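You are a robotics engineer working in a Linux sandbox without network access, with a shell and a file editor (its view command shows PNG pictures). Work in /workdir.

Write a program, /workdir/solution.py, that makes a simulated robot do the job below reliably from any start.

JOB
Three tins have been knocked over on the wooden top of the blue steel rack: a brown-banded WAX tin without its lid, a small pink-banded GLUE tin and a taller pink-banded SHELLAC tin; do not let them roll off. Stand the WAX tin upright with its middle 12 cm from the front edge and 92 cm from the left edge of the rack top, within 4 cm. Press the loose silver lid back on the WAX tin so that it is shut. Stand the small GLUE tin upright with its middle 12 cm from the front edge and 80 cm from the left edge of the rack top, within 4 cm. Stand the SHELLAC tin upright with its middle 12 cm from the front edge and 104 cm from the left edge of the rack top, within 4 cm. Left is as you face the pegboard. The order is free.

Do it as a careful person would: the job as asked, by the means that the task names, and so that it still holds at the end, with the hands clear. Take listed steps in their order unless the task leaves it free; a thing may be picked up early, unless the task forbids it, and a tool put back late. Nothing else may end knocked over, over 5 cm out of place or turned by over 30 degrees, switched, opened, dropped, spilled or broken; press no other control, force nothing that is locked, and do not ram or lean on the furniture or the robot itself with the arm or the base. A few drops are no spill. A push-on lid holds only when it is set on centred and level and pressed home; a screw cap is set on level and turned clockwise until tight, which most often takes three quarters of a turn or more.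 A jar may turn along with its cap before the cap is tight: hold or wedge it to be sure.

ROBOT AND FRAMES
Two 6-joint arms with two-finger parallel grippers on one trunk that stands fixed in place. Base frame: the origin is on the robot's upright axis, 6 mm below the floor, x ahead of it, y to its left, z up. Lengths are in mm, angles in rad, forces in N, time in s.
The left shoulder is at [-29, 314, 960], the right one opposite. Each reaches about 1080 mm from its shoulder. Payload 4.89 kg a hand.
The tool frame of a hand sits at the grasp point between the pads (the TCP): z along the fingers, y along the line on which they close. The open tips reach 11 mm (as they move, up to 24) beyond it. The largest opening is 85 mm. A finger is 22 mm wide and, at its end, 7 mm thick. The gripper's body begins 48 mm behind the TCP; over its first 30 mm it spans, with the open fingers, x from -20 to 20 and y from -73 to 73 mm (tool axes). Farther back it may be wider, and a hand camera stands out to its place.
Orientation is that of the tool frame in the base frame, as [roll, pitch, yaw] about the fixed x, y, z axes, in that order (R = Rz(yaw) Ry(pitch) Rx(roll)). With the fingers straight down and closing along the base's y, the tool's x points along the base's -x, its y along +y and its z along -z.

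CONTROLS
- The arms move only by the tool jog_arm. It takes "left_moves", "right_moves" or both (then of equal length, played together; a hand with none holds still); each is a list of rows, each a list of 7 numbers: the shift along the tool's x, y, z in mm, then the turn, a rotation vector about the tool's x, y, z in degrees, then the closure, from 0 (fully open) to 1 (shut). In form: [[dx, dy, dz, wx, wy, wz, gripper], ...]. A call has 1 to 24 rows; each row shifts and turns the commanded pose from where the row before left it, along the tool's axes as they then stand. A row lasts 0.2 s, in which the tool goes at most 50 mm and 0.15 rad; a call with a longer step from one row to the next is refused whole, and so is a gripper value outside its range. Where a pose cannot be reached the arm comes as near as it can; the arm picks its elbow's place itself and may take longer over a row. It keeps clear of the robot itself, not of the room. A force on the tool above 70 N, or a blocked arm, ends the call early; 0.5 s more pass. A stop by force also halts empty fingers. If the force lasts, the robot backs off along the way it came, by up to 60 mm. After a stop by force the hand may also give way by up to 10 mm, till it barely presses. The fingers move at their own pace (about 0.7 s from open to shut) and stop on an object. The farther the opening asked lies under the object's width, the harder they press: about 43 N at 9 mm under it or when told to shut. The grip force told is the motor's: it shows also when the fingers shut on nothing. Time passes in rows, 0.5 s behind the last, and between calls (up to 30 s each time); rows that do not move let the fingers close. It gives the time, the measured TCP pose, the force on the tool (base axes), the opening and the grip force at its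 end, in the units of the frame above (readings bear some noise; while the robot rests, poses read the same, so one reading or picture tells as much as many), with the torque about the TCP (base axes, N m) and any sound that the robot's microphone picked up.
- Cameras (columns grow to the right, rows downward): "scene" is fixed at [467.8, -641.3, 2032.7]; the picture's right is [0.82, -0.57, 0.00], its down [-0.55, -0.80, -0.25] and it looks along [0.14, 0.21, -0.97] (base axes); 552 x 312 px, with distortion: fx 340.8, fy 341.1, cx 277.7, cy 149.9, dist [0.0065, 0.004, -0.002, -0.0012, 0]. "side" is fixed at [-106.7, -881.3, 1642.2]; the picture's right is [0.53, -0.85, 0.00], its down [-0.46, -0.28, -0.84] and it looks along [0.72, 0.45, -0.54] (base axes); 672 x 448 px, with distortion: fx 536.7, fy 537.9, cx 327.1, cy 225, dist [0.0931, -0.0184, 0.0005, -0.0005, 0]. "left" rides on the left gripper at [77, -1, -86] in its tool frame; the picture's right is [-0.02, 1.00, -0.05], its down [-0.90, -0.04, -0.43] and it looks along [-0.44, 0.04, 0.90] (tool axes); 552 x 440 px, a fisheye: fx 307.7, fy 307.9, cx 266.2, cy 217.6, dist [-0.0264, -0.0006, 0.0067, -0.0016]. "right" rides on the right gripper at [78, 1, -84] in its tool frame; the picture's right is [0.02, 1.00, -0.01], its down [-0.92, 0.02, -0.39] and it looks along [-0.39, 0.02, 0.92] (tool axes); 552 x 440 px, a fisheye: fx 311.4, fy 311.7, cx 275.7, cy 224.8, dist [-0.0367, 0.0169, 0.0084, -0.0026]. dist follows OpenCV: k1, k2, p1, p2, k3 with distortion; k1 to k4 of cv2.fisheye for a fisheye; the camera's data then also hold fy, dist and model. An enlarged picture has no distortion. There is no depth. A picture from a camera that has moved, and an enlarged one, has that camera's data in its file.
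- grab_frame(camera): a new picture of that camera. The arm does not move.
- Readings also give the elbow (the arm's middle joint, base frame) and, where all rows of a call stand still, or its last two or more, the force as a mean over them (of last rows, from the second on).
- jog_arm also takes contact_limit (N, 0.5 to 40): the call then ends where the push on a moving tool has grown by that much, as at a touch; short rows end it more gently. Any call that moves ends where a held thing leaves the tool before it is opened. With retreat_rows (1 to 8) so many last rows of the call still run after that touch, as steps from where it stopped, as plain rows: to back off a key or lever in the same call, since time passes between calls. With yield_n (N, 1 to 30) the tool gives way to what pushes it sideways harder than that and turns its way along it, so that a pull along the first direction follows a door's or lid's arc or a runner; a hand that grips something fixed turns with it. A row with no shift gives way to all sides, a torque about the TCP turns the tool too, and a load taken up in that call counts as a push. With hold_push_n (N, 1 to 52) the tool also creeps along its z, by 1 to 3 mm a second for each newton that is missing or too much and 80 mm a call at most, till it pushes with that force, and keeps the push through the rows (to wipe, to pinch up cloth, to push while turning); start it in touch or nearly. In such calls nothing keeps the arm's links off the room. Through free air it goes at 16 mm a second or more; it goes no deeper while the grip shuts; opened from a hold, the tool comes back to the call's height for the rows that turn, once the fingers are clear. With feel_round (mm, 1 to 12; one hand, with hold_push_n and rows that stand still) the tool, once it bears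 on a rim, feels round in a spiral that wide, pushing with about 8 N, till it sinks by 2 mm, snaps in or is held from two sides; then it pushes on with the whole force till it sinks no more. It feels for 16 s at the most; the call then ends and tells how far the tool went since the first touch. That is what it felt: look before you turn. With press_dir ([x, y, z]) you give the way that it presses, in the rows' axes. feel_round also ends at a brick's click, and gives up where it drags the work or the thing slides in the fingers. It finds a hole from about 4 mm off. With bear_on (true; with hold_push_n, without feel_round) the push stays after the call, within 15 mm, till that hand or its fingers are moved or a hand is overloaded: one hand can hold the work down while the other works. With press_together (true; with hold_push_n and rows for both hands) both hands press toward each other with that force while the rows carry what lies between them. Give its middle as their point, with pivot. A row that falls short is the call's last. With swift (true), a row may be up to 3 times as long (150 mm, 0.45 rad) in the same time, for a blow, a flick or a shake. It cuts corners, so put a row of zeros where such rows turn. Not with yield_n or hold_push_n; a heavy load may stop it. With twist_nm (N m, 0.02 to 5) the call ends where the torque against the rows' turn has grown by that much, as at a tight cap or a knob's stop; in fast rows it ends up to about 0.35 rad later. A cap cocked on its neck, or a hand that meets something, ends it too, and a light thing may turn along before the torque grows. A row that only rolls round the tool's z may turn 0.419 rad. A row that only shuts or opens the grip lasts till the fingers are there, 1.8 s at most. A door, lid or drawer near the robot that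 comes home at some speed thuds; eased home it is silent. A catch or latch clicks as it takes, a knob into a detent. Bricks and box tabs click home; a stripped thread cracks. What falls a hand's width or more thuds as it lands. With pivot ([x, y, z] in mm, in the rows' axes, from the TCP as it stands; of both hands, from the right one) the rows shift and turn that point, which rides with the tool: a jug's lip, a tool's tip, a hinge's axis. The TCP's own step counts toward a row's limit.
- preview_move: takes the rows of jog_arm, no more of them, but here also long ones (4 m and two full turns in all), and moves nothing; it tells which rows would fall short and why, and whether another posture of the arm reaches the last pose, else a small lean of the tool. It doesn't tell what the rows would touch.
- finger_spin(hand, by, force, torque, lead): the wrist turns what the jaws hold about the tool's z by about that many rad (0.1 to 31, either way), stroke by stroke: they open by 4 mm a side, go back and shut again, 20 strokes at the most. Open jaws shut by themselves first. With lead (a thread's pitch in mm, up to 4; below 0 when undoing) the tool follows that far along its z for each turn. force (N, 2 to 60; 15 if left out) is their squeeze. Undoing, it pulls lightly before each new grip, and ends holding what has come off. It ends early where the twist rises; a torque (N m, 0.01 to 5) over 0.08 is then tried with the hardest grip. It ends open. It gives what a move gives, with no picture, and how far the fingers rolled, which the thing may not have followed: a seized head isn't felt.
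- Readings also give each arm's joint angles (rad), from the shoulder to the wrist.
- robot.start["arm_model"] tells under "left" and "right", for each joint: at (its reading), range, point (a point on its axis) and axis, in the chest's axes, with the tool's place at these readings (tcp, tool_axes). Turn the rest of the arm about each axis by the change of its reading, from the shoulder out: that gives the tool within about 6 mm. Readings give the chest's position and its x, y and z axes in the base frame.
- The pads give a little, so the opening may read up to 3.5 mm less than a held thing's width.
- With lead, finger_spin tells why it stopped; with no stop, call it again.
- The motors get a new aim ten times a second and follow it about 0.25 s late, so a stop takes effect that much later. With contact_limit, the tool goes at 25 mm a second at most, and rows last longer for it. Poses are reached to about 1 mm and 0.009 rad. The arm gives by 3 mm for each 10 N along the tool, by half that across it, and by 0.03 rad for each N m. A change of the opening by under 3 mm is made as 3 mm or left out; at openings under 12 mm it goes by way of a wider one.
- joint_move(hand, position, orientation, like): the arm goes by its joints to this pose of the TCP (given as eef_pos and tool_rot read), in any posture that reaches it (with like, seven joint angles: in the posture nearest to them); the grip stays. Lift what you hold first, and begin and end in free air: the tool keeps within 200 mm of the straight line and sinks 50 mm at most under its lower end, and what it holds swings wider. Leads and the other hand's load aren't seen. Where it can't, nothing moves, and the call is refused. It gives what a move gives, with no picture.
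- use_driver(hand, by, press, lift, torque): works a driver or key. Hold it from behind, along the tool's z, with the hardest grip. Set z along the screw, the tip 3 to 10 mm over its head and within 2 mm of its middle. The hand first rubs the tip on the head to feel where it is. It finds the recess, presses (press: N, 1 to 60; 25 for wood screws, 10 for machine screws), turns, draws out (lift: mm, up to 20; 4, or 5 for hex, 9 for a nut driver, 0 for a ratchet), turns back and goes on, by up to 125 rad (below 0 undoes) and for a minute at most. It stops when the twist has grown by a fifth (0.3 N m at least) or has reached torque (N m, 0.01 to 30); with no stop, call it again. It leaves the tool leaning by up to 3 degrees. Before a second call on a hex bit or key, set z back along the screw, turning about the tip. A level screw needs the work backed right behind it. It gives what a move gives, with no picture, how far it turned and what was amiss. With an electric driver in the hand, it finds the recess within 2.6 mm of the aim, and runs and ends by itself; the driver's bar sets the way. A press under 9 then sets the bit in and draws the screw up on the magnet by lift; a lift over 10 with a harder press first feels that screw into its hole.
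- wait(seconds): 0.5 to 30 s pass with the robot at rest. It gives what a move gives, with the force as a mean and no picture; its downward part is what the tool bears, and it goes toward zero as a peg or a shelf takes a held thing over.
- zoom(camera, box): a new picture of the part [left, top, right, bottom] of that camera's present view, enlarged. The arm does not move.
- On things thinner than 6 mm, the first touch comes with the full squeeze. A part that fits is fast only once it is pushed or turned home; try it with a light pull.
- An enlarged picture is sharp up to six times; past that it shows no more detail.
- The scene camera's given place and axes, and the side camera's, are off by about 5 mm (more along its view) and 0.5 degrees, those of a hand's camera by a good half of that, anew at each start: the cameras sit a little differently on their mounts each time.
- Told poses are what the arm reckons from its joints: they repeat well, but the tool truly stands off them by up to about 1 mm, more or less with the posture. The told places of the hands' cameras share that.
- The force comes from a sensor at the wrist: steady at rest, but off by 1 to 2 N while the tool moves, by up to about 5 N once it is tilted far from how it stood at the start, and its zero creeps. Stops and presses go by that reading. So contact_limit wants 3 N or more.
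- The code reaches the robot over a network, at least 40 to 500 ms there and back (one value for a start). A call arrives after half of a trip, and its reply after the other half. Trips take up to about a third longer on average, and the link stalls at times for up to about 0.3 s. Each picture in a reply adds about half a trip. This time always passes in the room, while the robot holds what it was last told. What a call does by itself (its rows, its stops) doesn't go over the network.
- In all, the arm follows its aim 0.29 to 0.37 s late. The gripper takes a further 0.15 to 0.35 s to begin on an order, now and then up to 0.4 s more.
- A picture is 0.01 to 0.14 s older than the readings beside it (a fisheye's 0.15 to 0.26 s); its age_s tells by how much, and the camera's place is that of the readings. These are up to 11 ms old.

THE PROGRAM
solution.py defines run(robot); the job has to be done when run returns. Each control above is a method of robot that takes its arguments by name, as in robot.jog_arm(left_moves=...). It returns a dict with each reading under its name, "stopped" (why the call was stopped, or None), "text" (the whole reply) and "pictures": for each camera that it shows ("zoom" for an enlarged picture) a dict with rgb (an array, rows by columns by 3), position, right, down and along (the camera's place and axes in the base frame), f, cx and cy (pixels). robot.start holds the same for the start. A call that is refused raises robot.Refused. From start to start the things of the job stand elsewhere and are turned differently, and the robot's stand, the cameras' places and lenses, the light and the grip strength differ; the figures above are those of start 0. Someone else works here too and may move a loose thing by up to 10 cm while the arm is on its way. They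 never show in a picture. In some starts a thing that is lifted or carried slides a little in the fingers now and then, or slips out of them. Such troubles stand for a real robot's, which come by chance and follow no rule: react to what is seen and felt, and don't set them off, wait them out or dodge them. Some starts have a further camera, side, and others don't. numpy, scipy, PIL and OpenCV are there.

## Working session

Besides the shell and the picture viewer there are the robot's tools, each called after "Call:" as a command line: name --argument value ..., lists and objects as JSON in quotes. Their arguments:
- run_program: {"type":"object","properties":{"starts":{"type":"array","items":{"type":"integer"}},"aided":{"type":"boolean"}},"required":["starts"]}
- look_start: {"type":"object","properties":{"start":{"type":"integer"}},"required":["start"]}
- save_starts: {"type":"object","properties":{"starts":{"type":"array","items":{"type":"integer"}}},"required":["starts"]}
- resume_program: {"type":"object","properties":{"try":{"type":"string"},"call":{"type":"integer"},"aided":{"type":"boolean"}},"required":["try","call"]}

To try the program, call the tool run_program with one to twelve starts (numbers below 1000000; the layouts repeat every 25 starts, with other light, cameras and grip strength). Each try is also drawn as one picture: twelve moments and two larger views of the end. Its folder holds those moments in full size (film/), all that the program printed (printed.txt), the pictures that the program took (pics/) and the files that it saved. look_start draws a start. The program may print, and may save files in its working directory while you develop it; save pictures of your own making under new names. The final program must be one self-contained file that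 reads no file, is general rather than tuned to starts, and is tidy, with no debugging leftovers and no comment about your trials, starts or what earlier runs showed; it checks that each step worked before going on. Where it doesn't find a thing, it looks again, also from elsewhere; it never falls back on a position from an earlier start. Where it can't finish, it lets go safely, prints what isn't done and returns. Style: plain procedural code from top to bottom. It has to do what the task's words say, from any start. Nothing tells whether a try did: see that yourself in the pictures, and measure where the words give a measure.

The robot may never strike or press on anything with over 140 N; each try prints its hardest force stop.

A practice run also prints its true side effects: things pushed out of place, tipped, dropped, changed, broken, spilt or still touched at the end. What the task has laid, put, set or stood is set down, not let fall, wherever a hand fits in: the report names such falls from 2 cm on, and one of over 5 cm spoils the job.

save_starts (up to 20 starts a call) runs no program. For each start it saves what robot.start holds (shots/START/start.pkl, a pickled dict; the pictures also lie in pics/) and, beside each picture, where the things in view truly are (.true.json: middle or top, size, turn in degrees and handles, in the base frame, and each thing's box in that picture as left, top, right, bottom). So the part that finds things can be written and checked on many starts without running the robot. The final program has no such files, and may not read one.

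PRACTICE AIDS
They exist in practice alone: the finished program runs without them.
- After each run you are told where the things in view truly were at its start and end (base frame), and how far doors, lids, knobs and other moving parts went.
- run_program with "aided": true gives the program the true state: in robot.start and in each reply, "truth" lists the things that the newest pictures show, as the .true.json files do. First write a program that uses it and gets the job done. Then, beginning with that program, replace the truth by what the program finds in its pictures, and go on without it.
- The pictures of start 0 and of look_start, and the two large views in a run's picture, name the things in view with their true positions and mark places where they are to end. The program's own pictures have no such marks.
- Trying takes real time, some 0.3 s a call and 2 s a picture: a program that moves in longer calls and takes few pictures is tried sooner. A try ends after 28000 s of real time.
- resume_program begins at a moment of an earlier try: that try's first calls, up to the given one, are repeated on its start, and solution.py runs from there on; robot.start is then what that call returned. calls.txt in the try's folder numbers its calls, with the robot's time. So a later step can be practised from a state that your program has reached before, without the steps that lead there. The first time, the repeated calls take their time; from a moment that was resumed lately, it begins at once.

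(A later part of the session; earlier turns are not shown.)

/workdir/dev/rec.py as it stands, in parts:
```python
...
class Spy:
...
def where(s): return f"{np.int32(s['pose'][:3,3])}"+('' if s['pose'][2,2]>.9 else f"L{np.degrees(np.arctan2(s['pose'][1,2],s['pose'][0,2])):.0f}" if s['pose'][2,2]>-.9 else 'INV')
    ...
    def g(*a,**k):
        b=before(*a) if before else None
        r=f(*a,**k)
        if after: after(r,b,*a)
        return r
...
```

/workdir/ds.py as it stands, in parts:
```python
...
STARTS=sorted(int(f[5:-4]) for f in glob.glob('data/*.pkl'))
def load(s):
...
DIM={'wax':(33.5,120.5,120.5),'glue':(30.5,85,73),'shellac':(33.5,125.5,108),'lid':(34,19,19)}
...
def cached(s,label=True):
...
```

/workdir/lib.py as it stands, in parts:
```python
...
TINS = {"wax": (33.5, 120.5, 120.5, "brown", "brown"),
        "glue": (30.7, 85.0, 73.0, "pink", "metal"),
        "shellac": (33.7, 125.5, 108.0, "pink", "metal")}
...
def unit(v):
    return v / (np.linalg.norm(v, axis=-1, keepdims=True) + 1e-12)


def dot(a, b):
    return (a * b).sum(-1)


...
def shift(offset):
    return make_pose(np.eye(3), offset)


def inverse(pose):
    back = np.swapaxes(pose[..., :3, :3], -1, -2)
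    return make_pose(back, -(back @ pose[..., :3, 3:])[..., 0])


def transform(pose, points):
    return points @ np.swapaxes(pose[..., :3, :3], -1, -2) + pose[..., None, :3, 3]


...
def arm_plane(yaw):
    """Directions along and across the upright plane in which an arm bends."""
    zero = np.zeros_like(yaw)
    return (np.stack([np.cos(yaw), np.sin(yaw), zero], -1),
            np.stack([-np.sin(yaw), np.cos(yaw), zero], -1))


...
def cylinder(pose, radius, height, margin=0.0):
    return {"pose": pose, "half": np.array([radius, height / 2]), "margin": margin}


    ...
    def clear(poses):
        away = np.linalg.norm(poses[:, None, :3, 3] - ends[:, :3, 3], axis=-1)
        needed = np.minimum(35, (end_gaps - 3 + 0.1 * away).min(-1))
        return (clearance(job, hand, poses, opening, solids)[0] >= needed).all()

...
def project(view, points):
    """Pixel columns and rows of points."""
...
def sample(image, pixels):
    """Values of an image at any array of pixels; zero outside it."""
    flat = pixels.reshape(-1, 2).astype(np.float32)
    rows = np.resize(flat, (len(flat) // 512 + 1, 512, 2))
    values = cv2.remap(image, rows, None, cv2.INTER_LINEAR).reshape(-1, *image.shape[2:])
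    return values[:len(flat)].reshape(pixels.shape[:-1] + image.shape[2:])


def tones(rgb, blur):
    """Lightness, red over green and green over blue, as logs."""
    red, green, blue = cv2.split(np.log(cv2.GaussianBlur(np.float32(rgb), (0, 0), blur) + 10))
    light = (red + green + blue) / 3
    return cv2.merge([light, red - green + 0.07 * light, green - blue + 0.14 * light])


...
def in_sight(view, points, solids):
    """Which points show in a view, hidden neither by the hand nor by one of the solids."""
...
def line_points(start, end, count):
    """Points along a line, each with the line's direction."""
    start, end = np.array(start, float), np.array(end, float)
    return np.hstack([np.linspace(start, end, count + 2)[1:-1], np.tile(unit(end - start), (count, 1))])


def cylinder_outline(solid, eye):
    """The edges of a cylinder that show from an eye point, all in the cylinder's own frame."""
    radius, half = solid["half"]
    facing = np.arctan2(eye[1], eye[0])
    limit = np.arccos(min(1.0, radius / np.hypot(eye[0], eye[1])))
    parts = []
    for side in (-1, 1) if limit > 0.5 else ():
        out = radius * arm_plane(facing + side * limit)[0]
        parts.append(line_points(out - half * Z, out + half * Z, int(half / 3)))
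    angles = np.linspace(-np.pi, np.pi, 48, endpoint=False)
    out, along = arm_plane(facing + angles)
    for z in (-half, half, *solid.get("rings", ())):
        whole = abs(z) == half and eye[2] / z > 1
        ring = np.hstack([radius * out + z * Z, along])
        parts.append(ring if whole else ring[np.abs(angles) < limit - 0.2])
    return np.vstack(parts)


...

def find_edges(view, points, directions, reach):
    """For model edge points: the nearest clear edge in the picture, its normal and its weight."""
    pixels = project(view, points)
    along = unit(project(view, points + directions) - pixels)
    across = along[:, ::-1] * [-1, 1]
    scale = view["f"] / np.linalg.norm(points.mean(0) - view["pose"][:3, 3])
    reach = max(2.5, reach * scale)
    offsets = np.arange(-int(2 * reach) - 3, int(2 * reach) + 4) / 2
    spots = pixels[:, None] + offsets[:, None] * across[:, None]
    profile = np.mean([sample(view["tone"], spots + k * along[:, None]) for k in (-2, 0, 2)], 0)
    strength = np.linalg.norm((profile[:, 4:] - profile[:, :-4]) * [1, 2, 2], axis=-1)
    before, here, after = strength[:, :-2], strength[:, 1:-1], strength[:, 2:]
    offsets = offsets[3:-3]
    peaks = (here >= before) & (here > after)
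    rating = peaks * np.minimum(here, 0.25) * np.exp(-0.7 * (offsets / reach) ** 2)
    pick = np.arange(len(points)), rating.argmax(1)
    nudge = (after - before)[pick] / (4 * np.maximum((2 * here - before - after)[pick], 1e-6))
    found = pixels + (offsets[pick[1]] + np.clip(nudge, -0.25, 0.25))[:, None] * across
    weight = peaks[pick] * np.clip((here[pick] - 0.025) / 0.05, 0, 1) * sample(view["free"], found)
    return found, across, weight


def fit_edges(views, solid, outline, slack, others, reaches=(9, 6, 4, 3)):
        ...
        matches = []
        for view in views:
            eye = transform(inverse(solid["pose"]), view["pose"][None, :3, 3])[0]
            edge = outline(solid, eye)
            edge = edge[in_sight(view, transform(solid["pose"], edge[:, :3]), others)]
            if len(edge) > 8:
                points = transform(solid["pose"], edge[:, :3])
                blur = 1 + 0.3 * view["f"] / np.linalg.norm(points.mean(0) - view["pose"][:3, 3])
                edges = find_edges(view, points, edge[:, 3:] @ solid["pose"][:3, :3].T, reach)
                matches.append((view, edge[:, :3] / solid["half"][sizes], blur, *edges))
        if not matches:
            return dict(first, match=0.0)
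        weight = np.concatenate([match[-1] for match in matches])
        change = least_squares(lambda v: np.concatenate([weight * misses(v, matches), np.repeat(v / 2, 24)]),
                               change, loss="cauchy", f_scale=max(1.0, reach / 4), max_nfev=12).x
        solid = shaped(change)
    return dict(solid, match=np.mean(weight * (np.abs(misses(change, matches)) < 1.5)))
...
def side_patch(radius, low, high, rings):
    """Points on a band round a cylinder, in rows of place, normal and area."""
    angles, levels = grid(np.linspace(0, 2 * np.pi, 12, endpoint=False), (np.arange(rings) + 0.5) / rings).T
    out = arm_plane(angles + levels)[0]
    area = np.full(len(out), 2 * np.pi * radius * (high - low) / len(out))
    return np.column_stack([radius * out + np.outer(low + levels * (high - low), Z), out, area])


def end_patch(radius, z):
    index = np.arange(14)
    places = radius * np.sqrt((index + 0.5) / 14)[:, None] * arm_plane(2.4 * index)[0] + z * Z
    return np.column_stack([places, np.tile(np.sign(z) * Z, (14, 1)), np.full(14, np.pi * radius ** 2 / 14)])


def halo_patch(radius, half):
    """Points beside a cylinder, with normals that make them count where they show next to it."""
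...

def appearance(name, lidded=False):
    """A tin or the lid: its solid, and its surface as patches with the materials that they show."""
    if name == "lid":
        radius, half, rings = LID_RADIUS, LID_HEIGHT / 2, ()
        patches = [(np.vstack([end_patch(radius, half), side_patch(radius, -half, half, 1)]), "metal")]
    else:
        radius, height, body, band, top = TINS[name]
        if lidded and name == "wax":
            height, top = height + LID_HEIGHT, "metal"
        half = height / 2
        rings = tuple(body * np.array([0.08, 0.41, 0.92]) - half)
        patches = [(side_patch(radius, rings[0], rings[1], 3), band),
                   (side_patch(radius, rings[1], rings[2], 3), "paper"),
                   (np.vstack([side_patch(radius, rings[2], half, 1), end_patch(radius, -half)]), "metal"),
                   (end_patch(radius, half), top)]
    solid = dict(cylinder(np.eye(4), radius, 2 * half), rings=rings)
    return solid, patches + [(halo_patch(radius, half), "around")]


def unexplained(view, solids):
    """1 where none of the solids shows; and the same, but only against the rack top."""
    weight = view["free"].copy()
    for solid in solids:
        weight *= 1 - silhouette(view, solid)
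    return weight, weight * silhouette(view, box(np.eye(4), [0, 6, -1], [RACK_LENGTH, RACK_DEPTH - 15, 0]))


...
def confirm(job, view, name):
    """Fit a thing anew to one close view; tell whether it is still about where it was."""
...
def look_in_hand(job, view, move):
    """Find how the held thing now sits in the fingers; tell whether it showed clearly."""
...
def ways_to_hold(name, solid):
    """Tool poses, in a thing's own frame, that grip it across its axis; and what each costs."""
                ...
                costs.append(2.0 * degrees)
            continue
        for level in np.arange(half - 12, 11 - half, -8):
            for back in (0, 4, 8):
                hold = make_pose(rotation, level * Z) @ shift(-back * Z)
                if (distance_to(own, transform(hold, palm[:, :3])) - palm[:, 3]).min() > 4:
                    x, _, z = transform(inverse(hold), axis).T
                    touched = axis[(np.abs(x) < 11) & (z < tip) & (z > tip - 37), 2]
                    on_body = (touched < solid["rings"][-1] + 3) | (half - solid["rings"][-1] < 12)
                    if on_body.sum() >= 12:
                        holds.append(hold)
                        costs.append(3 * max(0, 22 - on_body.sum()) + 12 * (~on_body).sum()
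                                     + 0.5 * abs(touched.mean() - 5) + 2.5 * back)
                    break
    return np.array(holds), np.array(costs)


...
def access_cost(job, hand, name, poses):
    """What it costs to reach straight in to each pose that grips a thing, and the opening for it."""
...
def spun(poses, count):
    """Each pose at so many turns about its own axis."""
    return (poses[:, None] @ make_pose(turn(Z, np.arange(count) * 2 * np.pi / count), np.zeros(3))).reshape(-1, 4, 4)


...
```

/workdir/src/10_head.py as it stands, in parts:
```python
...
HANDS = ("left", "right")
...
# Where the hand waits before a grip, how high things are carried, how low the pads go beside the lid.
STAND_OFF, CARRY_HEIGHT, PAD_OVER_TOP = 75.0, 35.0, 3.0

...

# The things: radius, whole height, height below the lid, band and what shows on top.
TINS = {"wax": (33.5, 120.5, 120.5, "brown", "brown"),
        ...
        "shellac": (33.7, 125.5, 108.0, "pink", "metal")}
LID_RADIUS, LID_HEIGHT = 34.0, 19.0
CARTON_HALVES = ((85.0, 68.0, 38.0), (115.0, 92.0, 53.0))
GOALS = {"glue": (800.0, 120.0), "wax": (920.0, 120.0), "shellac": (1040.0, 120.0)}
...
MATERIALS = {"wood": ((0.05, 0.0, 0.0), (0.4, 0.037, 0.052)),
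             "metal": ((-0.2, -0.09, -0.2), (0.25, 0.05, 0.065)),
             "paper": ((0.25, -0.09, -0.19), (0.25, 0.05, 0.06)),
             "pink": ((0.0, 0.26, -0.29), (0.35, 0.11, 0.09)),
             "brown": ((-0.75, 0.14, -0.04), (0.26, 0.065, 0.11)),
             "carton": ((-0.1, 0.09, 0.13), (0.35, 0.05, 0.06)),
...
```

```bash
cd /workdir && head -22 runs/011_start0/log.txt | cut -c1-170; tail -22 runs/011_start0/log.txt | cut -c1-170;  for s in 14 23; do echo; cut -c1-170 runs/011_start$s/log.txt; done; python -m pyflakes lib.py
```

```text
[25s #15] SURVEY shel[1221  108   34]L1800.87 glue[655  77 134]0.83 wax[655 162 152]0.73 lid[851  47  11]0.95 cand[1351  212   65]0.90 cand[1465  254   47]0.73 cand[1337 
[25s #15] MOVE wax right cost 55 lean 30 z32 85.0 [655 162 152] -> [920 120  60]
[56s #19]   confirm wax True 0.87 moved [ 1.1  5.5 -6.7] err [ 1.6  4.6 -3.9] tilt 0.0/0
[57s #21]   confirm wax True 0.87 moved [-1.1 -1.9  1.9] err [ 0.5  2.7 -2. ] tilt 0.0/0
[72s #27]   in hand wax True 0.87 x1 [-0.2  0.5 -0. ] 1.6° err [ 3.   2.3 -0.4] tilt 1.6/0
[79s #29]   lowered 32.8 of 43.6 65.2
[84s #33]   confirm wax True 0.70 moved [ 2.7  2.9 -3.4] err [ 5.   5.  -3.6] tilt 0.0/0
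[84s #33]   => True
[84s #33] MOVE glue right cost 41 lean 0 z6 85.0 [655  77 134] -> [800 120  42]
[98s #37]   confirm glue True 0.96 moved [ 1.1  0.3 -4.2] err [ 1.  -0.5 -1.5] tilt 0.0/0
[100s #39]   confirm glue True 0.95 moved [-0.1  0.2 -0.9] err [ 0.8 -0.2 -2.3] tilt 0.0/0
[115s #46]   FAILED pick_up
[115s #46]   => False
[140s #60] SURVEY shel[1221  108   34]L1800.86 glue[655  77 135]0.85 wax[917 115  66]0.74 lid[851  47  12]0.99 cand[1350  213   65]0.91 cand[1461  257   47]0.81 cand[1336
[140s #60] MOVE glue right cost 42 lean 0 z6 85.0 [655  77 135] -> [800 120  42]
[167s #64]   confirm glue True 0.97 moved [ 0.1  0.6 -4.1] err [ 0.2 -0.4 -1. ] tilt 0.0/0
[169s #66]   confirm glue True 0.93 moved [-0.8  0.5 -0.5] err [-0.6  0.2 -1.5] tilt 0.0/0
[184s #73]   FAILED pick_up
[184s #73]   => False
[207s #87] SURVEY shel[1221  108   35]L1800.85 glue[654  76 135]0.80 wax[917 115  66]0.73 lid[851  47  12]0.94 cand[1350  212   65]0.86 cand[1337  108   45]0.94 cand[1457
[207s #87] MOVE glue right cost 42 lean 0 z6 85.0 [654  76 135] -> [800 120  42]
[232s #90]   confirm glue True 1.00 moved [-1.2  0.7 -3.7] err [-0.6 -0.1 -0.2] tilt 0.0/0
[706s #285]   => False
[730s #299] SURVEY shel[1221  108   35]L1800.88 glue[655  76 134]0.88 wax[917 115  66]0.74 lid[851  47  12]0.98 cand[1460  255   49]0.85 cand[1350  213   65]0.91 cand[133
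[730s #299] MOVE shellac right cost 55 lean 60 z3 85.0 [1221  108   35]L180 -> [1040  120   62]
[750s #302]   confirm shellac True 0.91 moved [ 0.3  0.9 -2.5] err [-0.3 -0.1 -3.6] tilt 90.0/90
[752s #304]   confirm shellac True 0.80 moved [ 2.2 -0.4  1.2] err [ 1.9 -0.5 -2.4] tilt 90.0/90
[768s #310]   in hand shellac True 0.97 x1 [-0.1  0.6 -0.3] 0.9° err [-1.3 -0.2 -0.4] tilt 0.9/1
[774s #312]   lowered 32.0 of 43.2 64.8
[780s #316]   confirm shellac True 0.82 moved [-0.8  1.  -1. ] err [-1.3  0.9 -1.4] tilt 0.0/0
[780s #316]   => True
[780s #316] MOVE glue right cost 67 lean 30 z10 85.0 [655  76 134] -> [800 120  42]
[794s #320]   confirm glue True 0.99 moved [ 0.4  0.6 -1.8] err [0.5 0.2 0.7] tilt 0.0/0
[797s #322]   confirm glue True 1.00 moved [-0.2  0.2 -0.7] err [0.3 0.4 0. ] tilt 0.0/0
[810s #328]   in hand glue True 0.99 x1 [ 1.4  0.  -1.4] 0.1° err [ 1.7  0.6 -0.3] tilt 0.1/1
[816s #330]   lowered 31.3 of 43.3 60.8
[822s #334]   confirm glue True 1.00 moved [-0.1  0.  -0.2] err [ 0.9 -0.1 -0.8] tilt 0.0/0
[822s #334]   => True
[822s #334] MOVE lid right cost 72 lean 0 z10 85.0 [851  47  12] -> [917 115 136]
[831s #338]   confirm lid True 0.90 moved [-0.   0.1 -1.6] err [ 0.4 -1.2 -1.7] tilt 0.0/0
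[833s #340]   confirm lid True 0.95 moved [-0.1  0.4 -0.4] err [ 0.3 -0.8 -2.1] tilt 0.0/0
[846s #346]   in hand lid True 1.00 x1 [-0.1 -0.1  0.6] 0.3° err [ 0.6 -0.8 -1.5] tilt 0.1/0
[846s #347]   in hand lid True 1.00 x1 [ 0. -0.  0.] 0.0° err [ 0.6 -0.8 -1.5] tilt 0.1/0
[846s #347]   confirm wax True 0.82 moved [-0.   0.9 -2.2] err [ 0.4 -0.7  2.1] tilt 0.0/0

[23s #15] SURVEY shel[1293  108   65]0.82 glue[721  61  32]L-90.88 wax[731 136  34]L10.74 lid[852  47  11]0.95 cand[1336  225   65]0.89 cand[1362   64   41]0.82 cand[1480
[23s #15] MOVE shellac right cost 90 lean 60 z3 85.0 [1293  108   65] -> [1040  120   62]
[48s #19]   confirm shellac True 0.84 moved [ 1.8  2.  -1.4] err [ 3.1 -0.3 -1.1] tilt 0.0/0
[50s #21]   confirm shellac True 0.80 moved [-0.9 -0.4  0.7] err [ 2.2 -0.7 -0.3] tilt 0.0/0
[63s #27]   in hand shellac True 0.99 x1 [-1.2 -0.1  0.9] 1.3° err [ 1.5  0.4 -0.9] tilt 1.6/1
[69s #29]   lowered 32.2 of 44.2 66.4
[74s #33]   confirm shellac True 0.96 moved [-0.7  0.2  0.1] err [-0.1  0.4  0. ] tilt 0.0/0
[74s #33]   => True
[74s #33] MOVE wax right cost 158 lean 45 z48 85.0 [731 136  34]L1 -> [920 120  60]
[79s #37]   confirm wax False 0.00 moved [0. 0. 0.] err [-0.1 -1.8 -2.2] tilt 90.0/90
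[79s #37]   FAILED pick_up
[79s #37]   => False
[103s #51] SURVEY shel[1035  123   66]0.84 glue[721  61  32]L-80.85 wax[731 136  35]L20.71 lid[852  47  11]0.94 cand[1335  225   65]0.91 cand[1477  265   54]0.97 cand[136
[103s #51] MOVE wax right cost 146 lean 45 z48 85.0 [731 136  35]L2 -> [920 120  60]
[125s #55]   confirm wax True 0.72 moved [-3.4  2.3 -1.6] err [-3.9  0.4 -3.1] tilt 90.0/90
[126s #57]   confirm wax True 0.74 moved [-4.  -1.3  0.6] err [-7.9 -0.9 -2.5] tilt 90.0/90
[141s #63]   in hand wax True 1.00 x1 [-0.6 -0.6 -1.7] 0.1° err [-0.1 -1.6 -7.4] tilt 0.1/1
[148s #65]   lowered 37.2 of 43.3 66.4
[153s #69]   confirm wax True 0.86 moved [ 1.6  1.3 -0.5] err [ 2.3  0.3 -8.1] tilt 0.0/0
[153s #69]   => True
[153s #69] MOVE lid right cost 72 lean 0 z10 85.0 [852  47  11] -> [921 120 125]
[164s #73]   confirm lid True 0.93 moved [ 0.7  1.6 -0.7] err [ 0.3 -1.  -1.9] tilt 0.0/0
[166s #75]   confirm lid True 0.96 moved [-0.3  0.2  0.4] err [-0.  -0.8 -1.5] tilt 0.0/0
[178s #81]   in hand lid True 1.00 x1 [-0.3 -0.2 -0.5] 0.1° err [-0.6 -0.9 -1.1] tilt 0.1/0
[178s #82]   in hand lid True 1.00 x1 [-0.1  0.  -0.1] 0.1° err [-0.5 -0.8 -1.2] tilt 0.1/0
[178s #82]   confirm wax True 0.79 moved [-1.   1.1  2. ] err [ 1.3  1.3 -6. ] tilt 0.0/0

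[24s #15] SURVEY shel[1298  108   66]0.72 glue[627 102 139]0.75 wax[605 172 159]0.71 lid[857  47  13]0.81 cand[1340  224   65]0.80 cand[1508  261   59]0.82 cand[1388  129
[24s #15] MOVE glue right cost 50 lean 45 z9 85.0 [627 102 139] -> [800 120  42]
[56s #19]   confirm glue True 0.98 moved [-2.4  2.  -0.6] err [-0.3  0.4  1. ] tilt 0.0/0
[58s #21]   confirm glue True 0.98 moved [-0.4  0.4 -0.9] err [-0.7  0.8  0.1] tilt 0.0/0
[71s #27]   in hand glue True 1.00 x1 [-0.5 -0.  -0.5] 0.4° err [-1.3  0.7 -0.2] tilt 0.4/0
[77s #29]   lowered 33.5 of 44.6 58.9
[83s #33]   confirm glue True 0.98 moved [ 0.2 -0.2  0.6] err [-0.5  1.2 -0.1] tilt 0.0/0
[83s #33]   => True
[83s #33] MOVE wax right cost 54 lean 60 z0 85.0 [605 172 159] -> [920 120  60]
[91s #36]   confirm wax False 0.88 moved [0. 0. 0.] err [ 0.8 -4.5  5.5] tilt 0.0/0
[91s #36]   FAILED pick_up
[91s #36]   => False
[115s #50] SURVEY shel[1294  106   68]0.83 wax[605 173 157]0.81 glue[802 113  48]0.83 lid[855  46  13]0.91 cand[1337  221   66]0.81 cand[1384  128   49]0.93 cand[1504  25
[115s #50] MOVE wax right cost 55 lean 30 z32 85.0 [605 173 157] -> [920 120  60]
[139s #54]   confirm wax True 0.88 moved [-2.4  3.2 -2.9] err [-2.2 -0.1  0.4] tilt 0.0/0
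[141s #56]   confirm wax True 0.93 moved [ 0.5  2.3 -0.5] err [-1.7  2.2 -0.1] tilt 0.0/0
[156s #62]   in hand wax True 0.94 x1 [-1.5  0.3  1.2] 0.9° err [-0.6  0.5  2. ] tilt 1.0/0
[162s #64]   lowered 32.1 of 44.7 64.7
[168s #68]   confirm wax True 0.73 moved [ 0.6  3.6 -2.9] err [ 0.7  4.5 -0.9] tilt 0.0/0
[168s #68]   => True
[168s #68] MOVE shellac right cost 78 lean 60 z11 85.0 [1294  106   68] -> [1040  120   62]
[176s #71]   confirm shellac True 0.88 moved [ 1.4  4.1 -3.1] err [0.  1.4 0.9] tilt 0.0/0
[178s #73]   confirm shellac True 0.88 moved [1.1 0.7 0. ] err [1.1 2.  1. ] tilt 0.0/0
[192s #79]   in hand shellac True 0.77 x1 [-1.5 -0.2  0.6] 0.8° err [-0.4  0.1  1.5] tilt 0.6/0
[198s #81]   lowered 32.9 of 45.6 66.1
[203s #85]   confirm shellac True 0.76 moved [-0.7  1.2 -0.3] err [-0.9  1.6  1.2] tilt 0.0/0
[203s #85]   => True
[203s #85] MOVE lid right cost 97 lean 15 z13 85.0 [855  46  13] -> [919 123 130]
[211s #88]   confirm lid True 0.99 moved [-1.6  2.6 -2.9] err [-1.  -1.  -0.9] tilt 0.0/0
[212s #90]   confirm lid True 0.97 moved [ 0.7  0.3 -0.3] err [-0.3 -0.7 -1.2] tilt 0.0/0
[226s #96]   in hand lid True 1.00 x1 [-0.  -0.1  0.9] 0.8° err [-0.6 -1.9  0.8] tilt 0.9/0
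[226s #97]   in hand lid True 1.00 x1 [-0.1 -0.   0.1] 0.0° err [-0.6 -1.9  0.8] tilt 1.0/0
[226s #97]   confirm wax True 0.80 moved [-1.3  0.6 -2.9] err [-0.6  5.1 -3.9] tilt 0.0/0
python3.13: No module named pyflakes
```

```bash
cd /workdir && cat > rv.py <<'E'
import pickle,glob,sys
from lib import *
np.set_printoptions(suppress=True,precision=1,linewidth=200)
def rec(run): return pickle.load(open(f'/workdir/runs/{run}/rec.pkl','rb'))
def fat(v): return dict(v,tone=tones(v['rgb'],.9),free=np.float32(v['free']))
def true_c(job,view,name):
    T={t['name']:t for t in view['truth'] if 'centre' in t}; k='wax tin lid' if name=='lid' else name+' tin'
    return (transform(inverse(job['rack']),np.array([T[k]['centre']],float))[0],T[k]['tilt']) if k in T else (None,None)
def body_c(name,s): return s['pose'][:3,3]-(0 if name=='lid' else (s['half'][1]-TINS[name][2]/2))*s['pose'][:3,2]
def draw(v,things,col=(0,255,0),im=None):
    im=v['rgb'][:,:,::-1].copy() if im is None else im
    for s in things:
        eye=transform(inverse(s['pose']),v['pose'][None,:3,3])[0]
        e=(cylinder_outline if len(s['half'])==2 else box_outline)(s,eye)
        for q in project(v,transform(s['pose'],e[:,:3])): cv2.circle(im,tuple(np.int32(q*8)),7,col,-1,cv2.LINE_AA,3)
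    return im
def sheet(ims,n=3,f='/tmp/a.png',k=1):
    ims=[np.ascontiguousarray(i[::-1,::-1]) for i in ims]; ims+=[0*ims[0]]*(-len(ims)%n)
    cv2.imwrite(f,cv2.resize(np.vstack([np.hstack(ims[i:i+n]) for i in range(0,len(ims),n)]),None,fx=k,fy=k,interpolation=cv2.INTER_AREA))
E
cat > /tmp/v.py <<'E'
import sys; sys.path.insert(0,'/workdir')
from rv import *
ims=[]
for run,ns in (('011_start14',(57,69,82)),('011_start23',(68,97))):
    R=rec(run)
    for c in R['confirm']:
        if c['view']['n'] in ns:
            v=fat(c['view']); job=c['job']; confirm(job,v,c['name']); ims.append(draw(v,[job['things'][c['name']]]))
    for c in R['inhand']:
        if c['view']['n']==63:
            v=fat(c['view']); job=c['job']; look_in_hand(job,v,c['move']); ims.append(draw(v,[job['things'][c['move']['name']]]))
sheet(ims)
E
python /tmp/v.py
```

```text
(no output)
```

View /tmp/a.png

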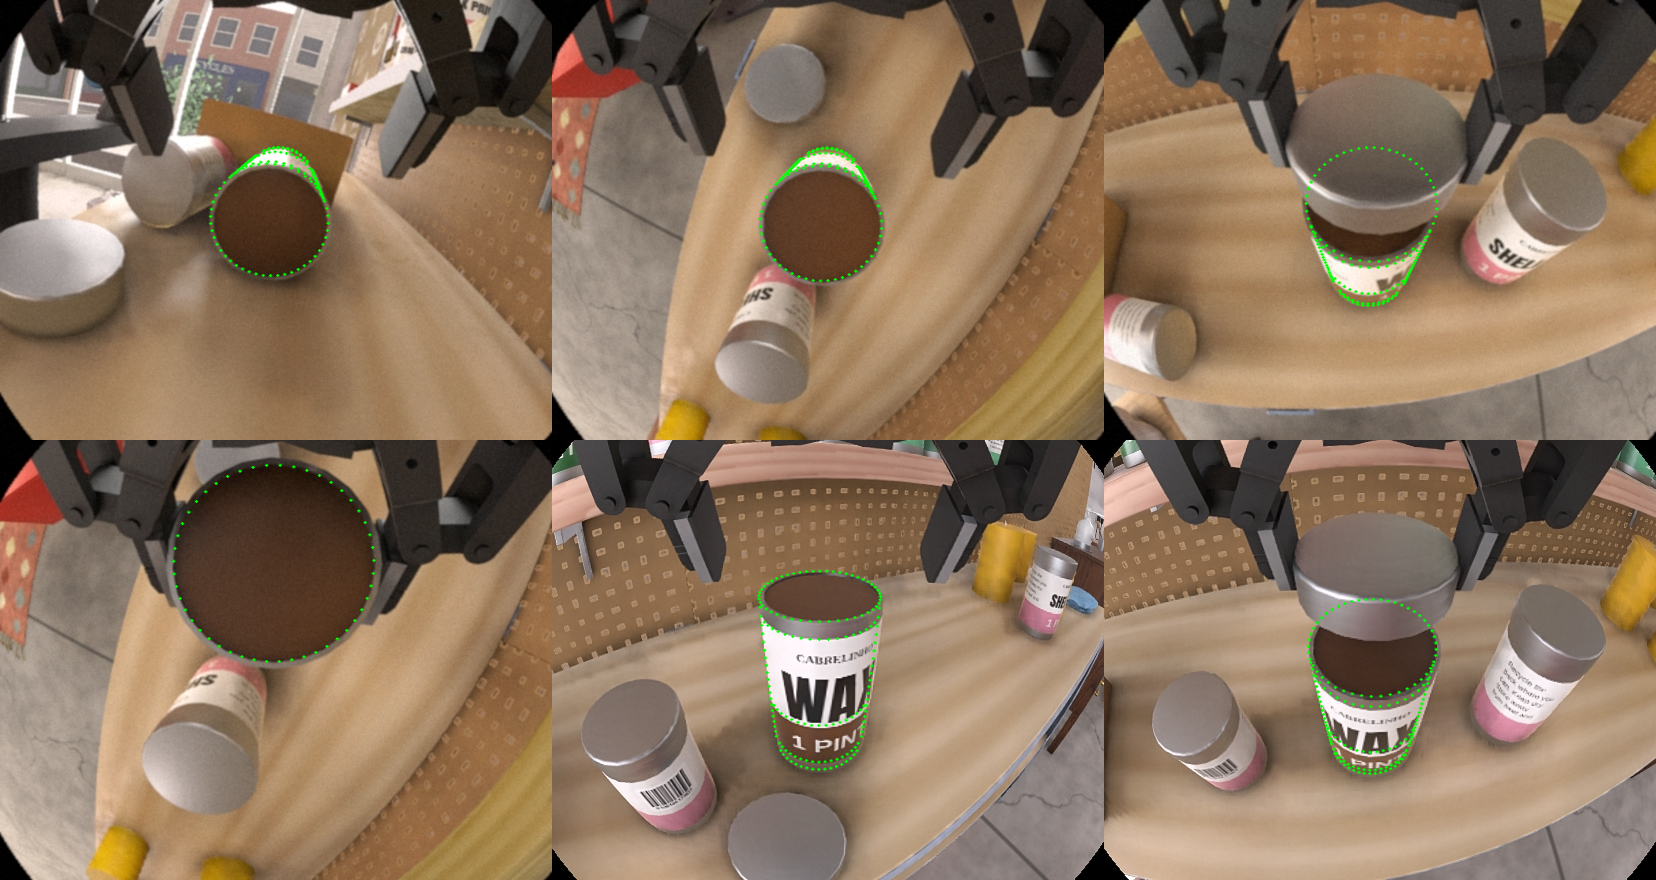

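```bash
cd /workdir && cat > /tmp/v.py <<'E'
import sys; sys.path.insert(0,'/workdir')
from ds import *
zs=np.arange(-6,135,.5); P={n:[] for n in TINS}; rs=np.arange(26,40,.25); Rr={n:[] for n in DIM}
for s in STARTS:
    d,vs,th=cached(s,False)
    for n in DIM:
        t=th[n]; r,h=t['half']; oth=[o for k,o in th.items() if k!=n]
        for v in vs:
            eye=transform(inverse(t['pose']),v['pose'][None,:3,3])[0]; D=np.linalg.norm(eye)
            if D>480: continue
            a=np.arctan2(eye[1],eye[0])+np.linspace(-.6,.6,9)
            if n!='lid' and np.hypot(*eye[:2])/D>.55:
                pts=transform(t['pose'],r*arm_plane(a)[0][:,None]+(zs-h)[:,None]*Z)
                if in_sight(v,pts[:,20],oth).all(): P[n].append(sample(v['tone'],project(v,pts)).mean(0))
            if eye[2]/D>.75:
                pts=transform(t['pose'],rs[:,None]*arm_plane(np.arange(36)*np.pi/18)[0][:,None]+h*Z)
                if in_sight(v,pts[:,-1],[]).all(): Rr[n].append(sample(v['tone'],project(v,pts)).mean(0))
from scipy.signal import find_peaks
for nm,D,x in (('side',P,zs),('top',Rr,rs)):
  for n in D:
    m=np.mean(D[n],0); g=np.gradient(m,x,axis=0); a=np.linalg.norm(g*[1,2,2],axis=1); k=find_peaks(a,height=.02)[0]
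    print(nm,n,len(D[n]),[(float(x[i]),g[i].round(2).tolist()) for i in k])
E
python /tmp/v.py | sed 's/0000000[0-9]*//g; s/9999999[0-9]*/9/g'
```

```text
side wax 21 [(0.0, [0.039, -0.009, -0.009]), (15.0, [-0.05, 0.019, 0.019]), (25.5, [0.029, -0.009, -0.009]), (39.5, [-0.029, 0.009, 0.0]), (49.5, [0.11999999731779099, -0.029, -0.019]), (56.5, [-0.029, -0.0, -0.009]), (86.0, [0.05999999865889549, 0.0, 0.009]), (112.0, [-0.07, 0.0, -0.009]), (122.0, [-0.05999999865889549, 0.019, 0.019])]
side glue 48 [(7.5, [0.029, 0.029, -0.019]), (31.0, [0.019, -0.039, 0.009]), (69.0, [-0.07999999821186066, 0.0, -0.0]), (81.5, [0.029, -0.009, 0.0]), (87.5, [-0.019, 0.0, 0.0])]
side shellac 31 [(-1.5, [0.009, -0.0, -0.019]), (11.0, [0.019, 0.029, -0.009]), (23.0, [0.019, -0.009, 0.0]), (44.5, [0.029, -0.029, 0.009]), (54.5, [-0.05, -0.009, -0.0]), (71.5, [0.05, 0.0, 0.0]), (100.0, [-0.07, 0.0, 0.0]), (120.0, [0.019, -0.009, -0.009]), (126.5, [-0.029, -0.0, 0.0])]
top wax 16 [(30.5, [0.09000000357627869, -0.029, -0.009])]
top glue 37 [(31.0, [-0.05, 0.009, 0.019])]
top shellac 24 [(34.5, [-0.009, 0.009, 0.05]), (35.0, [-0.019, 0.009, 0.05])]
top lid 36 [(35.0, [-0.029, 0.009, 0.019])]
```

```bash
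cd /workdir && cat > /tmp/prof.py <<'E'
import sys; sys.path.insert(0,'/workdir')
from rv import *
zs=np.arange(-6,135,.5); P={n:[] for n in TINS}; rs=np.arange(26,40,.25); Rr={n:[] for n in [*TINS,'lid']}
for f in sorted(glob.glob('runs/*/rec.pkl')):
    R=rec(f.split('/')[1])
    for c in R['confirm']+R['inhand']:
        n=c.get('name') or c['move']['name']; p,tilt=true_c(c['job'],c['view'],n)
        if p is None or tilt>0 or (n=='wax' and c['job']['shut']): continue
        v=fat(c['view']); t=appearance(n)[0]; r,h=t['half']; t['pose']=shift(p+(0 if n=='lid' else h-TINS[n][2]/2)*Z); oth=[o for k,o in c['job']['things'].items() if k!=n]
        eye=transform(inverse(t['pose']),v['pose'][None,:3,3])[0]; D=np.linalg.norm(eye)
        a=np.arctan2(eye[1],eye[0])+np.linspace(-.6,.6,19)
        if n!='lid' and np.hypot(*eye[:2])/D>.6:
            pts=transform(t['pose'],r*arm_plane(a)[0][:,None]+(zs-h)[:,None]*Z)
            if in_sight(v,pts[:,20],oth).all(): P[n].append(sample(v['tone'],project(v,pts)).mean(0))
        if eye[2]/D>.75:
            pts=transform(t['pose'],rs[:,None]*arm_plane(np.arange(36)*np.pi/18)[0][:,None]+h*Z)
            if in_sight(v,pts[:,-1],oth).all(): Rr[n].append(sample(v['tone'],project(v,pts)).mean(0))
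from scipy.signal import find_peaks
for nm,D,x in (('side',P,zs),('top',Rr,rs)):
  for n in D:
    if not D[n]: continue
    m=np.mean(D[n],0); g=np.gradient(m,x,axis=0); a=np.linalg.norm(g*[1,2,2],axis=1); k=find_peaks(a,height=.03,prominence=.02)[0]
    print(nm,n,len(D[n]),' '.join(f'{x[i]}:{np.int32(100*g[i])}' for i in k))
E
python /tmp/prof.py
```

```text
side wax 7 14.0:[-7  3  2] 26.5:[10 -2 -1] 31.5:[ 5 -1  0] 39.5:[-16   3   2] 51.0:[33 -7 -3] 56.0:[-29  -1  -3] 61.5:[-9  0  0] 88.0:[32  0  3] 98.0:[-9  0 -1] 102.0:[7 0 0] 112.0:[-18   0  -2] 122.5:[-18   4   1] 125.0:[-44  -4  -7] 129.0:[ 6  0 -1] 132.0:[-33  -3  -4]
side glue 1 7.5:[ 8  3 -3] 31.0:[ 6 -6  2] 59.5:[5 0 0] 69.0:[-21   0   0] 83.0:[11 -1  0] 86.5:[8 0 1] 133.0:[-4  3  4]
side shellac 8 0.5:[-1 -1 -2] 12.5:[ 3  8 -4] 24.0:[ 2 -1  1] 26.0:[-1  1  0] 36.0:[-1  1  0] 46.0:[ 10 -10   5] 55.5:[-17   0  -2] 69.0:[-4  0  0] 74.0:[14  0  1] 87.5:[-3  0  0] 100.5:[-22  -1  -3] 108.5:[5 0 0] 125.0:[-7  2  0] 132.0:[0 0 5]
top wax 2 30.5:[14 -5 -3]
top glue 27 30.75:[-6  3  5]
top shellac 3 34.5:[-6  2  9]
top lid 5 34.75:[-7  1  2]
```

```bash
cd /workdir && python - <<'E'
p='src/60_fit.py'; s=open(p).read()
s=s.replace('''    """Points along a line, each with the line's direction."""
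    start, end = np.array(start, float), np.array(end, float)
    return np.hstack([np.linspace(start, end, count + 2)[1:-1], np.tile(unit(end - start), (count, 1))])''','''    """Edge points along a line, in rows of place, direction and the step in tone (not known here)."""
    points = np.linspace(start, end, count + 2)[1:-1]
    return np.hstack([points, np.tile(unit(np.subtract(end, start)), (count, 1)), 0 * points])''')
s=s.replace('''    for z in (-half, half, *solid.get("rings", ())):
        whole = abs(z) == half and eye[2] / z > 1
        ring = np.hstack([radius * out + z * Z, along])
''','''    for z, ring_radius, step in solid["rings"]:
        whole = abs(z) == half and eye[2] / z > 1
        ring = np.hstack([ring_radius * out + z * Z, along, np.tile(step, (len(out), 1))])
''')
s=s.replace("def find_edges(view, points, directions, reach):","def find_edges(view, points, directions, steps, reach):")
s=s.replace('''    strength = np.linalg.norm((profile[:, 4:] - profile[:, :-4]) * [1, 2, 2], axis=-1)
''','''    change, expected = (profile[:, 4:] - profile[:, :-4]) * [1, 2, 2], unit(steps[:, None] * [1, 2, 2])
    strength = np.where(expected.any(-1), np.maximum(dot(change, expected), 0), np.linalg.norm(change, axis=-1))
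''')
s=s.replace('edge[:, 3:] @ solid["pose"][:3, :3].T, reach)','edge[:, 3:6] @ solid["pose"][:3, :3].T, edge[:, 6:], reach)')
open(p,'w').write(s)
p='src/30_coll.py'; s=open(p).read()
s=s.replace('''    return {"pose": pose, "half": np.array([radius, height / 2]), "margin": margin}''','''    """A cylinder; its rings are the edges that run round it, as height, radius and step in tone."""
    rings = [(z, radius, np.zeros(3)) for z in (-height / 2, height / 2)]
    return {"pose": pose, "half": np.array([radius, height / 2]), "margin": margin, "rings": rings}''')
open(p,'w').write(s)
p='src/70_find.py'; s=open(p).read()
a=s.index('def appearance'); b=s.index('def unexplained')
s=s[:a]+'''def appearance(name, lidded=False):
    """A tin or the lid: its solid, and its surface as patches with the materials that they show."""
    def step(upper, lower):
        return np.subtract(MATERIALS[lower][0], MATERIALS[upper][0])

    if name == "lid":
        half = LID_HEIGHT / 2
        metal = np.vstack([end_patch(LID_RADIUS, half), side_patch(LID_RADIUS, -half, half, 1)])
        return cylinder(np.eye(4), LID_RADIUS, LID_HEIGHT), [(metal, "metal"), (halo_patch(LID_RADIUS, half), "around")]
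    radius, body, lid, band = TINS[name]
    is_open = name == "wax" and not lidded
    half = (body if is_open else body + lid) / 2
    band_foot, band_top, label_top = body * np.array([0.105, 0.41, 0.92]) - half
    solid = dict(cylinder(np.eye(4), radius, 2 * half), lid_from=np.inf if is_open else body - half)
    if is_open:
        solid["rings"][1] = (half, radius - 2.9, step("brown", "metal"))
    solid["rings"] += [(band_foot, radius, step(band, "metal")), (band_top, radius, step("paper", band)),
                       (label_top, radius, step("metal", "paper"))]
    return solid, [(side_patch(radius, band_foot, band_top, 3), band),
                   (side_patch(radius, band_top, label_top, 3), "paper"),
                   (np.vstack([side_patch(radius, label_top, half, 1), end_patch(radius, -half)]), "metal"),
                   (end_patch(radius, half), "brown" if is_open else "metal"),
                   (halo_patch(radius, half), "around")]


'''+s[b:]
open(p,'w').write(s)
p='src/10_head.py'; s=open(p).read()
a=s.index('# The things:'); b=s.index('LID_RADIUS, LID')
s=s[:a]+'''# The tins: radius, height of the body, height of the lid and colour of the band.
TINS = {"wax": (33.5, 120.5, 19.0, "brown"), "glue": (30.7, 73.0, 12.0, "pink"), "shellac": (33.7, 108.0, 17.5, "pink")}
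'''+s[b:]
s=s.replace("LID_RADIUS, LID_HEIGHT = 34.0, 19.0","LID_RADIUS, LID_HEIGHT = 34.1, 19.0")
s=s.replace("PAD_OVER_TOP = 75.0, 35.0, 3.0","PAD_OVER_TOP, LID_HOVER = 75.0, 35.0, 5.0, 20.0")
open(p,'w').write(s)
p='src/80_plan.py'; s=open(p).read()
s=s.replace('''on_body = (touched < solid["rings"][-1] + 3) | (half - solid["rings"][-1] < 12)''','''on_body = touched < solid["lid_from"] - 3''')
open(p,'w').write(s)
for p in ('rv.py','dev/rec.py'):
    s=open(p).read().replace("TINS[name][2]/2","TINS[name][1]/2"); open(p,'w').write(s)
E
cat > t_close.py <<'E'
from rv import *
import lib
from multiprocessing import Pool
cv2.setNumThreads(1)
_f=lib.fit_edges; M=[]
def spy(*a): r=_f(*a); M.append(r['match']); return r
lib.fit_edges=spy
def renew(job):
    for n,s in job['things'].items():
        if n in TINS or n=='lid': job['things'][n]=dict(appearance(n,job['shut'])[0],pose=s['pose'])
def one(run):
    R=rec(run); out=[]
    for c in sorted(R['confirm']+R['inhand'],key=lambda c:c['view']['n']):
        job=c['job']; renew(job); v=fat(c['view']); n=c.get('name') or c['move']['name']; M.clear()
        ok=look_in_hand(job,v,c['move']) if 'move' in c else confirm(job,v,n)
        p,t=true_c(job,v,n)
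        if p is not None: out.append((run,v['n'],'hand' if 'move' in c else 'rest',n,bool(ok),round(max(M),2),body_c(n,job['things'][n])-p))
    return out
if __name__=='__main__':
    runs=[f.split('/')[1] for a in sys.argv[1:] for f in sorted(glob.glob(f'runs/{a}*/rec.pkl'))]
    A=sum(Pool(2).map(one,runs),[])
    for k in ('rest','hand'):
        for n in [*TINS,'lid']:
            e=np.array([a[6] for a in A if a[2:4]==(k,n) and a[4]]); m=[a[5] for a in A if a[2:4]==(k,n) and a[4]]
            if len(e): print(k,n,len(e),e.mean(0),e.std(0),np.abs(e).max(0),min(m),np.median(m))
    for a in A:
        if not a[4] or np.abs(a[6]).max()>3.5 or a[5]<.7: print(*a)
E
python build.py; export OMP_NUM_THREADS=1 OPENBLAS_NUM_THREADS=1; python t_close.py 011
```

```text
rest wax 13 [-0.3  0.6 -0.5] [1.2 0.8 1.5] [2.8 2.1 2.9] 0.81 0.89
rest glue 29 [-0.1 -0.  -0.7] [0.9 0.5 0.9] [1.9 1.2 2.2] 0.86 0.97
rest shellac 12 [ 0.5 -0.1 -0.9] [1.1 0.8 1.4] [2.5 1.7 2.9] 0.8 0.9
rest lid 6 [-0.  -0.7 -1.9] [0.5 0.2 0.4] [0.9 1.1 2.5] 0.9 0.955
hand wax 3 [ 0.2 -0.2  1. ] [0.9 0.8 0.6] [1.4 1.4 1.7] 0.82 0.94
hand glue 3 [-0.3  0.6 -0.4] [1.4 0.1 0.3] [1.7 0.7 0.8] 0.99 1.0
hand shellac 4 [ 0.1 -0.4 -0.1] [1.  0.5 0.9] [1.5 0.9 1.5] 0.97 0.975
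hand lid 6 [-0.2 -1.  -0.8] [0.6 0.5 1. ] [0.8 1.7 1.7] 0.98 1.0
011_start14 37 rest wax False 0.0 [-0.1 -1.8 -2.2]
```

```bash
cd /workdir && cat > dbg_plan.py <<'E'
from rv import *
from t_close import renew
def table(job,name):
    solid=job['things'][name]; starts=spun(solid['pose'][None],36); ends=spun(shift([*GOALS[name],solid['half'][1]])[None],18)
    for hand in HANDS:
        rows={}
        for H,c in zip(*ways_to_hold(name,solid)):
            k=(round(np.degrees(np.arccos(np.clip(-H[2,2],-1,1)))),int(np.sign(H[2,0].round(3)))); a=access_cost(job,hand,name,starts@H)[0].min(); b=access_cost(job,hand,name,ends@H)[0].min()
            if a<1e9: rows.setdefault(k,[]).append(f'{H[2,3]:.0f}:{c:.0f}+{a:.0f}+{b:.0f}')
        for k,r in rows.items(): print(hand,k,' '.join(r[:6]))
if __name__=='__main__':
    job=rec(sys.argv[1])['fails'][-1]; renew(job); print({n:np.int32(s['pose'][:3,3]).tolist() for n,s in job['things'].items()}); table(job,sys.argv[2])
E
python dbg_plan.py 011_start2 wax
```

```text
{'shellac': [1041, 119, 63], 'glue': [802, 118, 43], 'wax': [748, 191, 28], 'lid': [850, 50, 8], 'candle 0': [1193, 214, 67], 'candle 1': [1223, 100, 43], 'candle 2': [1331, 249, 57], 'carton': [529, 134, 39]}
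left (90, 1) -24:14+155+inf -32:18+155+inf -40:22+154+inf -48:26+154+inf
left (90, -1) -24:14+137+inf -32:18+137+inf -40:22+137+inf -48:26+137+inf
left (105, 1) -8:6+198+inf -16:10+197+inf -24:14+101+inf -32:18+63+inf -40:22+56+inf -48:26+56+inf
left (120, 1) 0:2+128+inf -8:6+294+inf
right (105, 1) -24:14+230+inf -32:18+223+inf -40:22+217+inf -48:26+213+inf
right (120, 1) -8:6+308+inf
```

```bash
cd /workdir && cat > /tmp/v.py <<'E'
import sys; sys.path.insert(0,'/workdir')
from dbg_plan import *
job=rec('011_start2')['fails'][-1]; renew(job); del job['things']['glue']; job['things']['wax']['pose'][2,3]=33; table(job,'wax')
R=rec('011_start2'); sheet([draw(v,R['surveys'][0]['things'].values()) for v in R['surveys'][0]['views'][1:4]])
E
python /tmp/v.py
```

```text
left (90, 1) 48:22+341+inf 40:18+340+inf 32:14+340+inf 24:10+340+inf 16:6+339+inf 8:2+339+inf
left (90, -1) 48:22+312+inf 40:18+312+inf 32:14+312+inf 24:10+312+inf 16:6+312+inf 8:2+312+inf
left (105, 1) 40:18+200+inf 32:14+115+inf 24:10+107+inf 16:6+107+inf 8:2+106+inf 0:2+105+inf
left (105, -1) 40:18+191+inf 32:14+107+inf 24:10+99+inf 16:6+99+inf 8:2+107+inf 0:2+171+inf
left (120, 1) 48:21+122+inf 40:18+124+inf 32:14+126+inf 24:10+127+inf 16:6+129+inf 8:2+76+inf
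left (120, -1) 36:38+269+inf
right (90, 1) 24:10+346+inf 16:6+338+inf 8:2+331+inf 0:2+326+inf -8:6+322+inf -16:10+317+inf
right (90, -1) 24:10+346+inf 16:6+338+inf 8:2+331+inf 0:2+326+inf -8:6+322+inf -16:10+317+inf
right (105, 1) -24:14+138+inf -32:18+131+inf -40:22+125+inf -48:26+121+inf
right (120, 1) -8:6+162+inf
right (120, -1) 36:38+247+infTraceback (most recent call last):
  File "/tmp/v.py", line 4, in <module>
    R=rec('011_start2'); sheet([draw(v,R['surveys'][0]['things'].values()) for v in R['surveys'][0]['views'][1:4]])
                                ~~~~^^^^^^^^^^^^^^^^^^^^^^^^^^^^^^^^^^^^^^
  File "/workdir/rv.py", line 14, in draw
    e=(cylinder_outline if len(s['half'])==2 else box_outline)(s,eye)
  File "/workdir/lib.py", line 540, in cylinder_outline
    for z, ring_radius, step in solid["rings"]:
        ^^^^^^^^^^^^^^^^^^^^
TypeError: cannot unpack non-iterable numpy.float64 object
```

View /tmp/a.png

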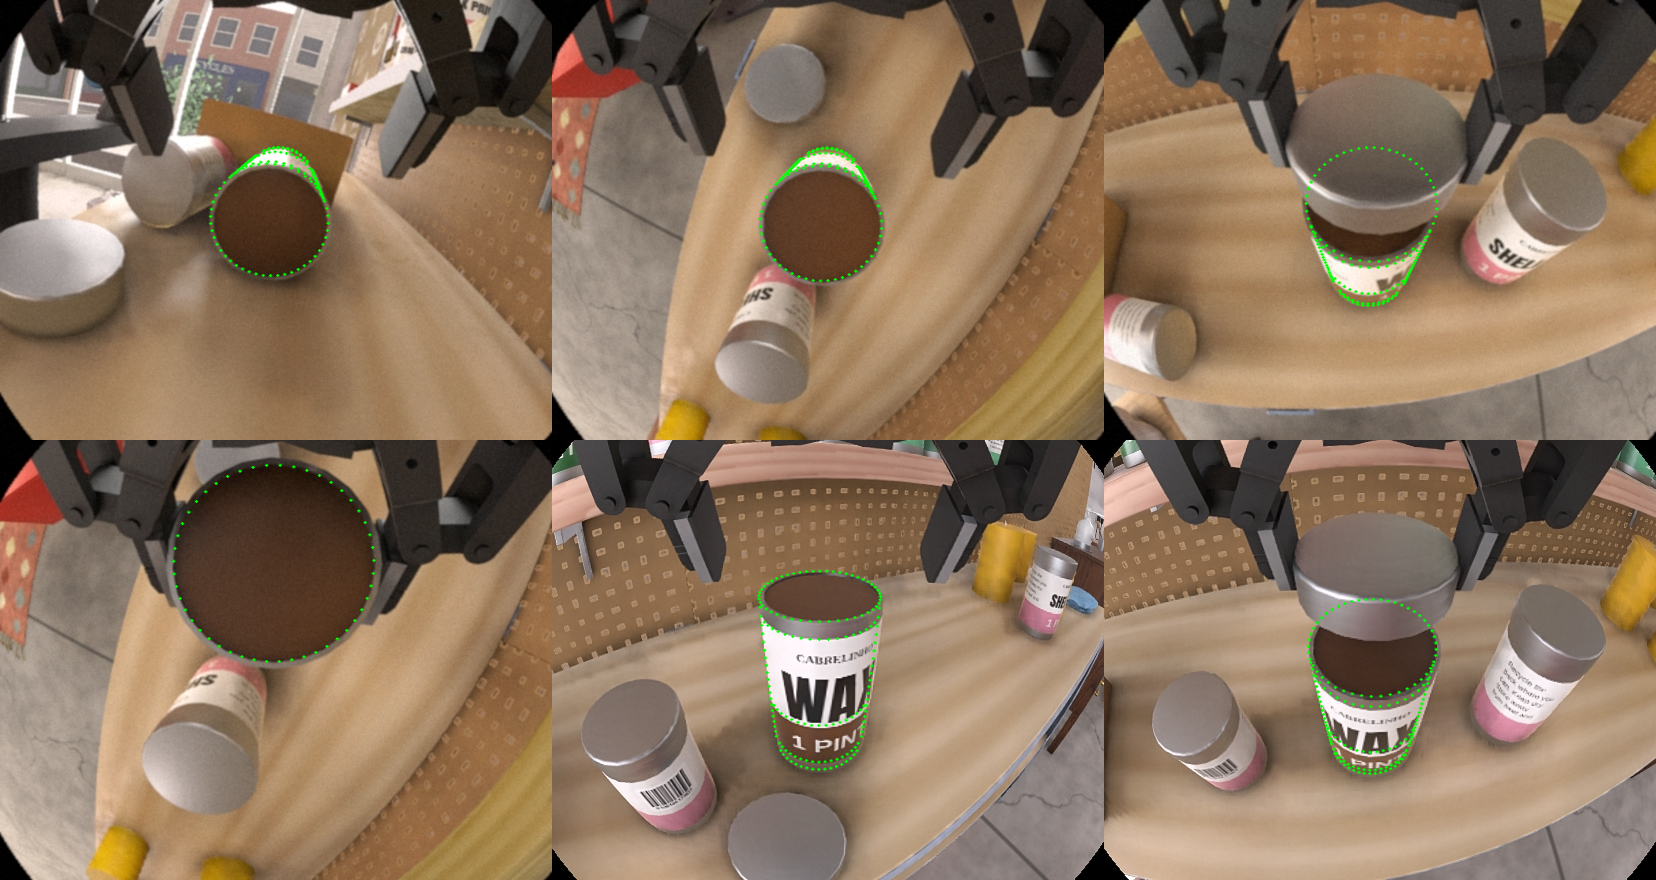

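```bash
cd /workdir && python - <<'E'
import pickle
st=pickle.load(open('shots/0/start.pkl','rb'))
for h in ('right','left'):
    m=st['arm_model'][h]
    js=m['joints'] if isinstance(m,dict) and 'joints' in m else m
    print(h,[ (j['range']) for j in js])
E
ls runs | head -50 | tr '\n' ' '
```

```text
003_start0 004_start0 005_start14 006_start0 006_start1 006_start10 006_start11 006_start2 006_start3 006_start4 006_start5 006_start6 006_start7 006_start8 006_start9 007_start12 007_start13 007_start15 007_start16 007_start17 007_start18 007_start19 007_start21 007_start22 007_start23 007_start24 007_start45 008_start0 009_start0 010_start0 011_start0 011_start14 011_start2 011_start23 Traceback (most recent call last):
  File "<stdin>", line 6, in <module>
TypeError: string indices must be integers, not 'str'
```

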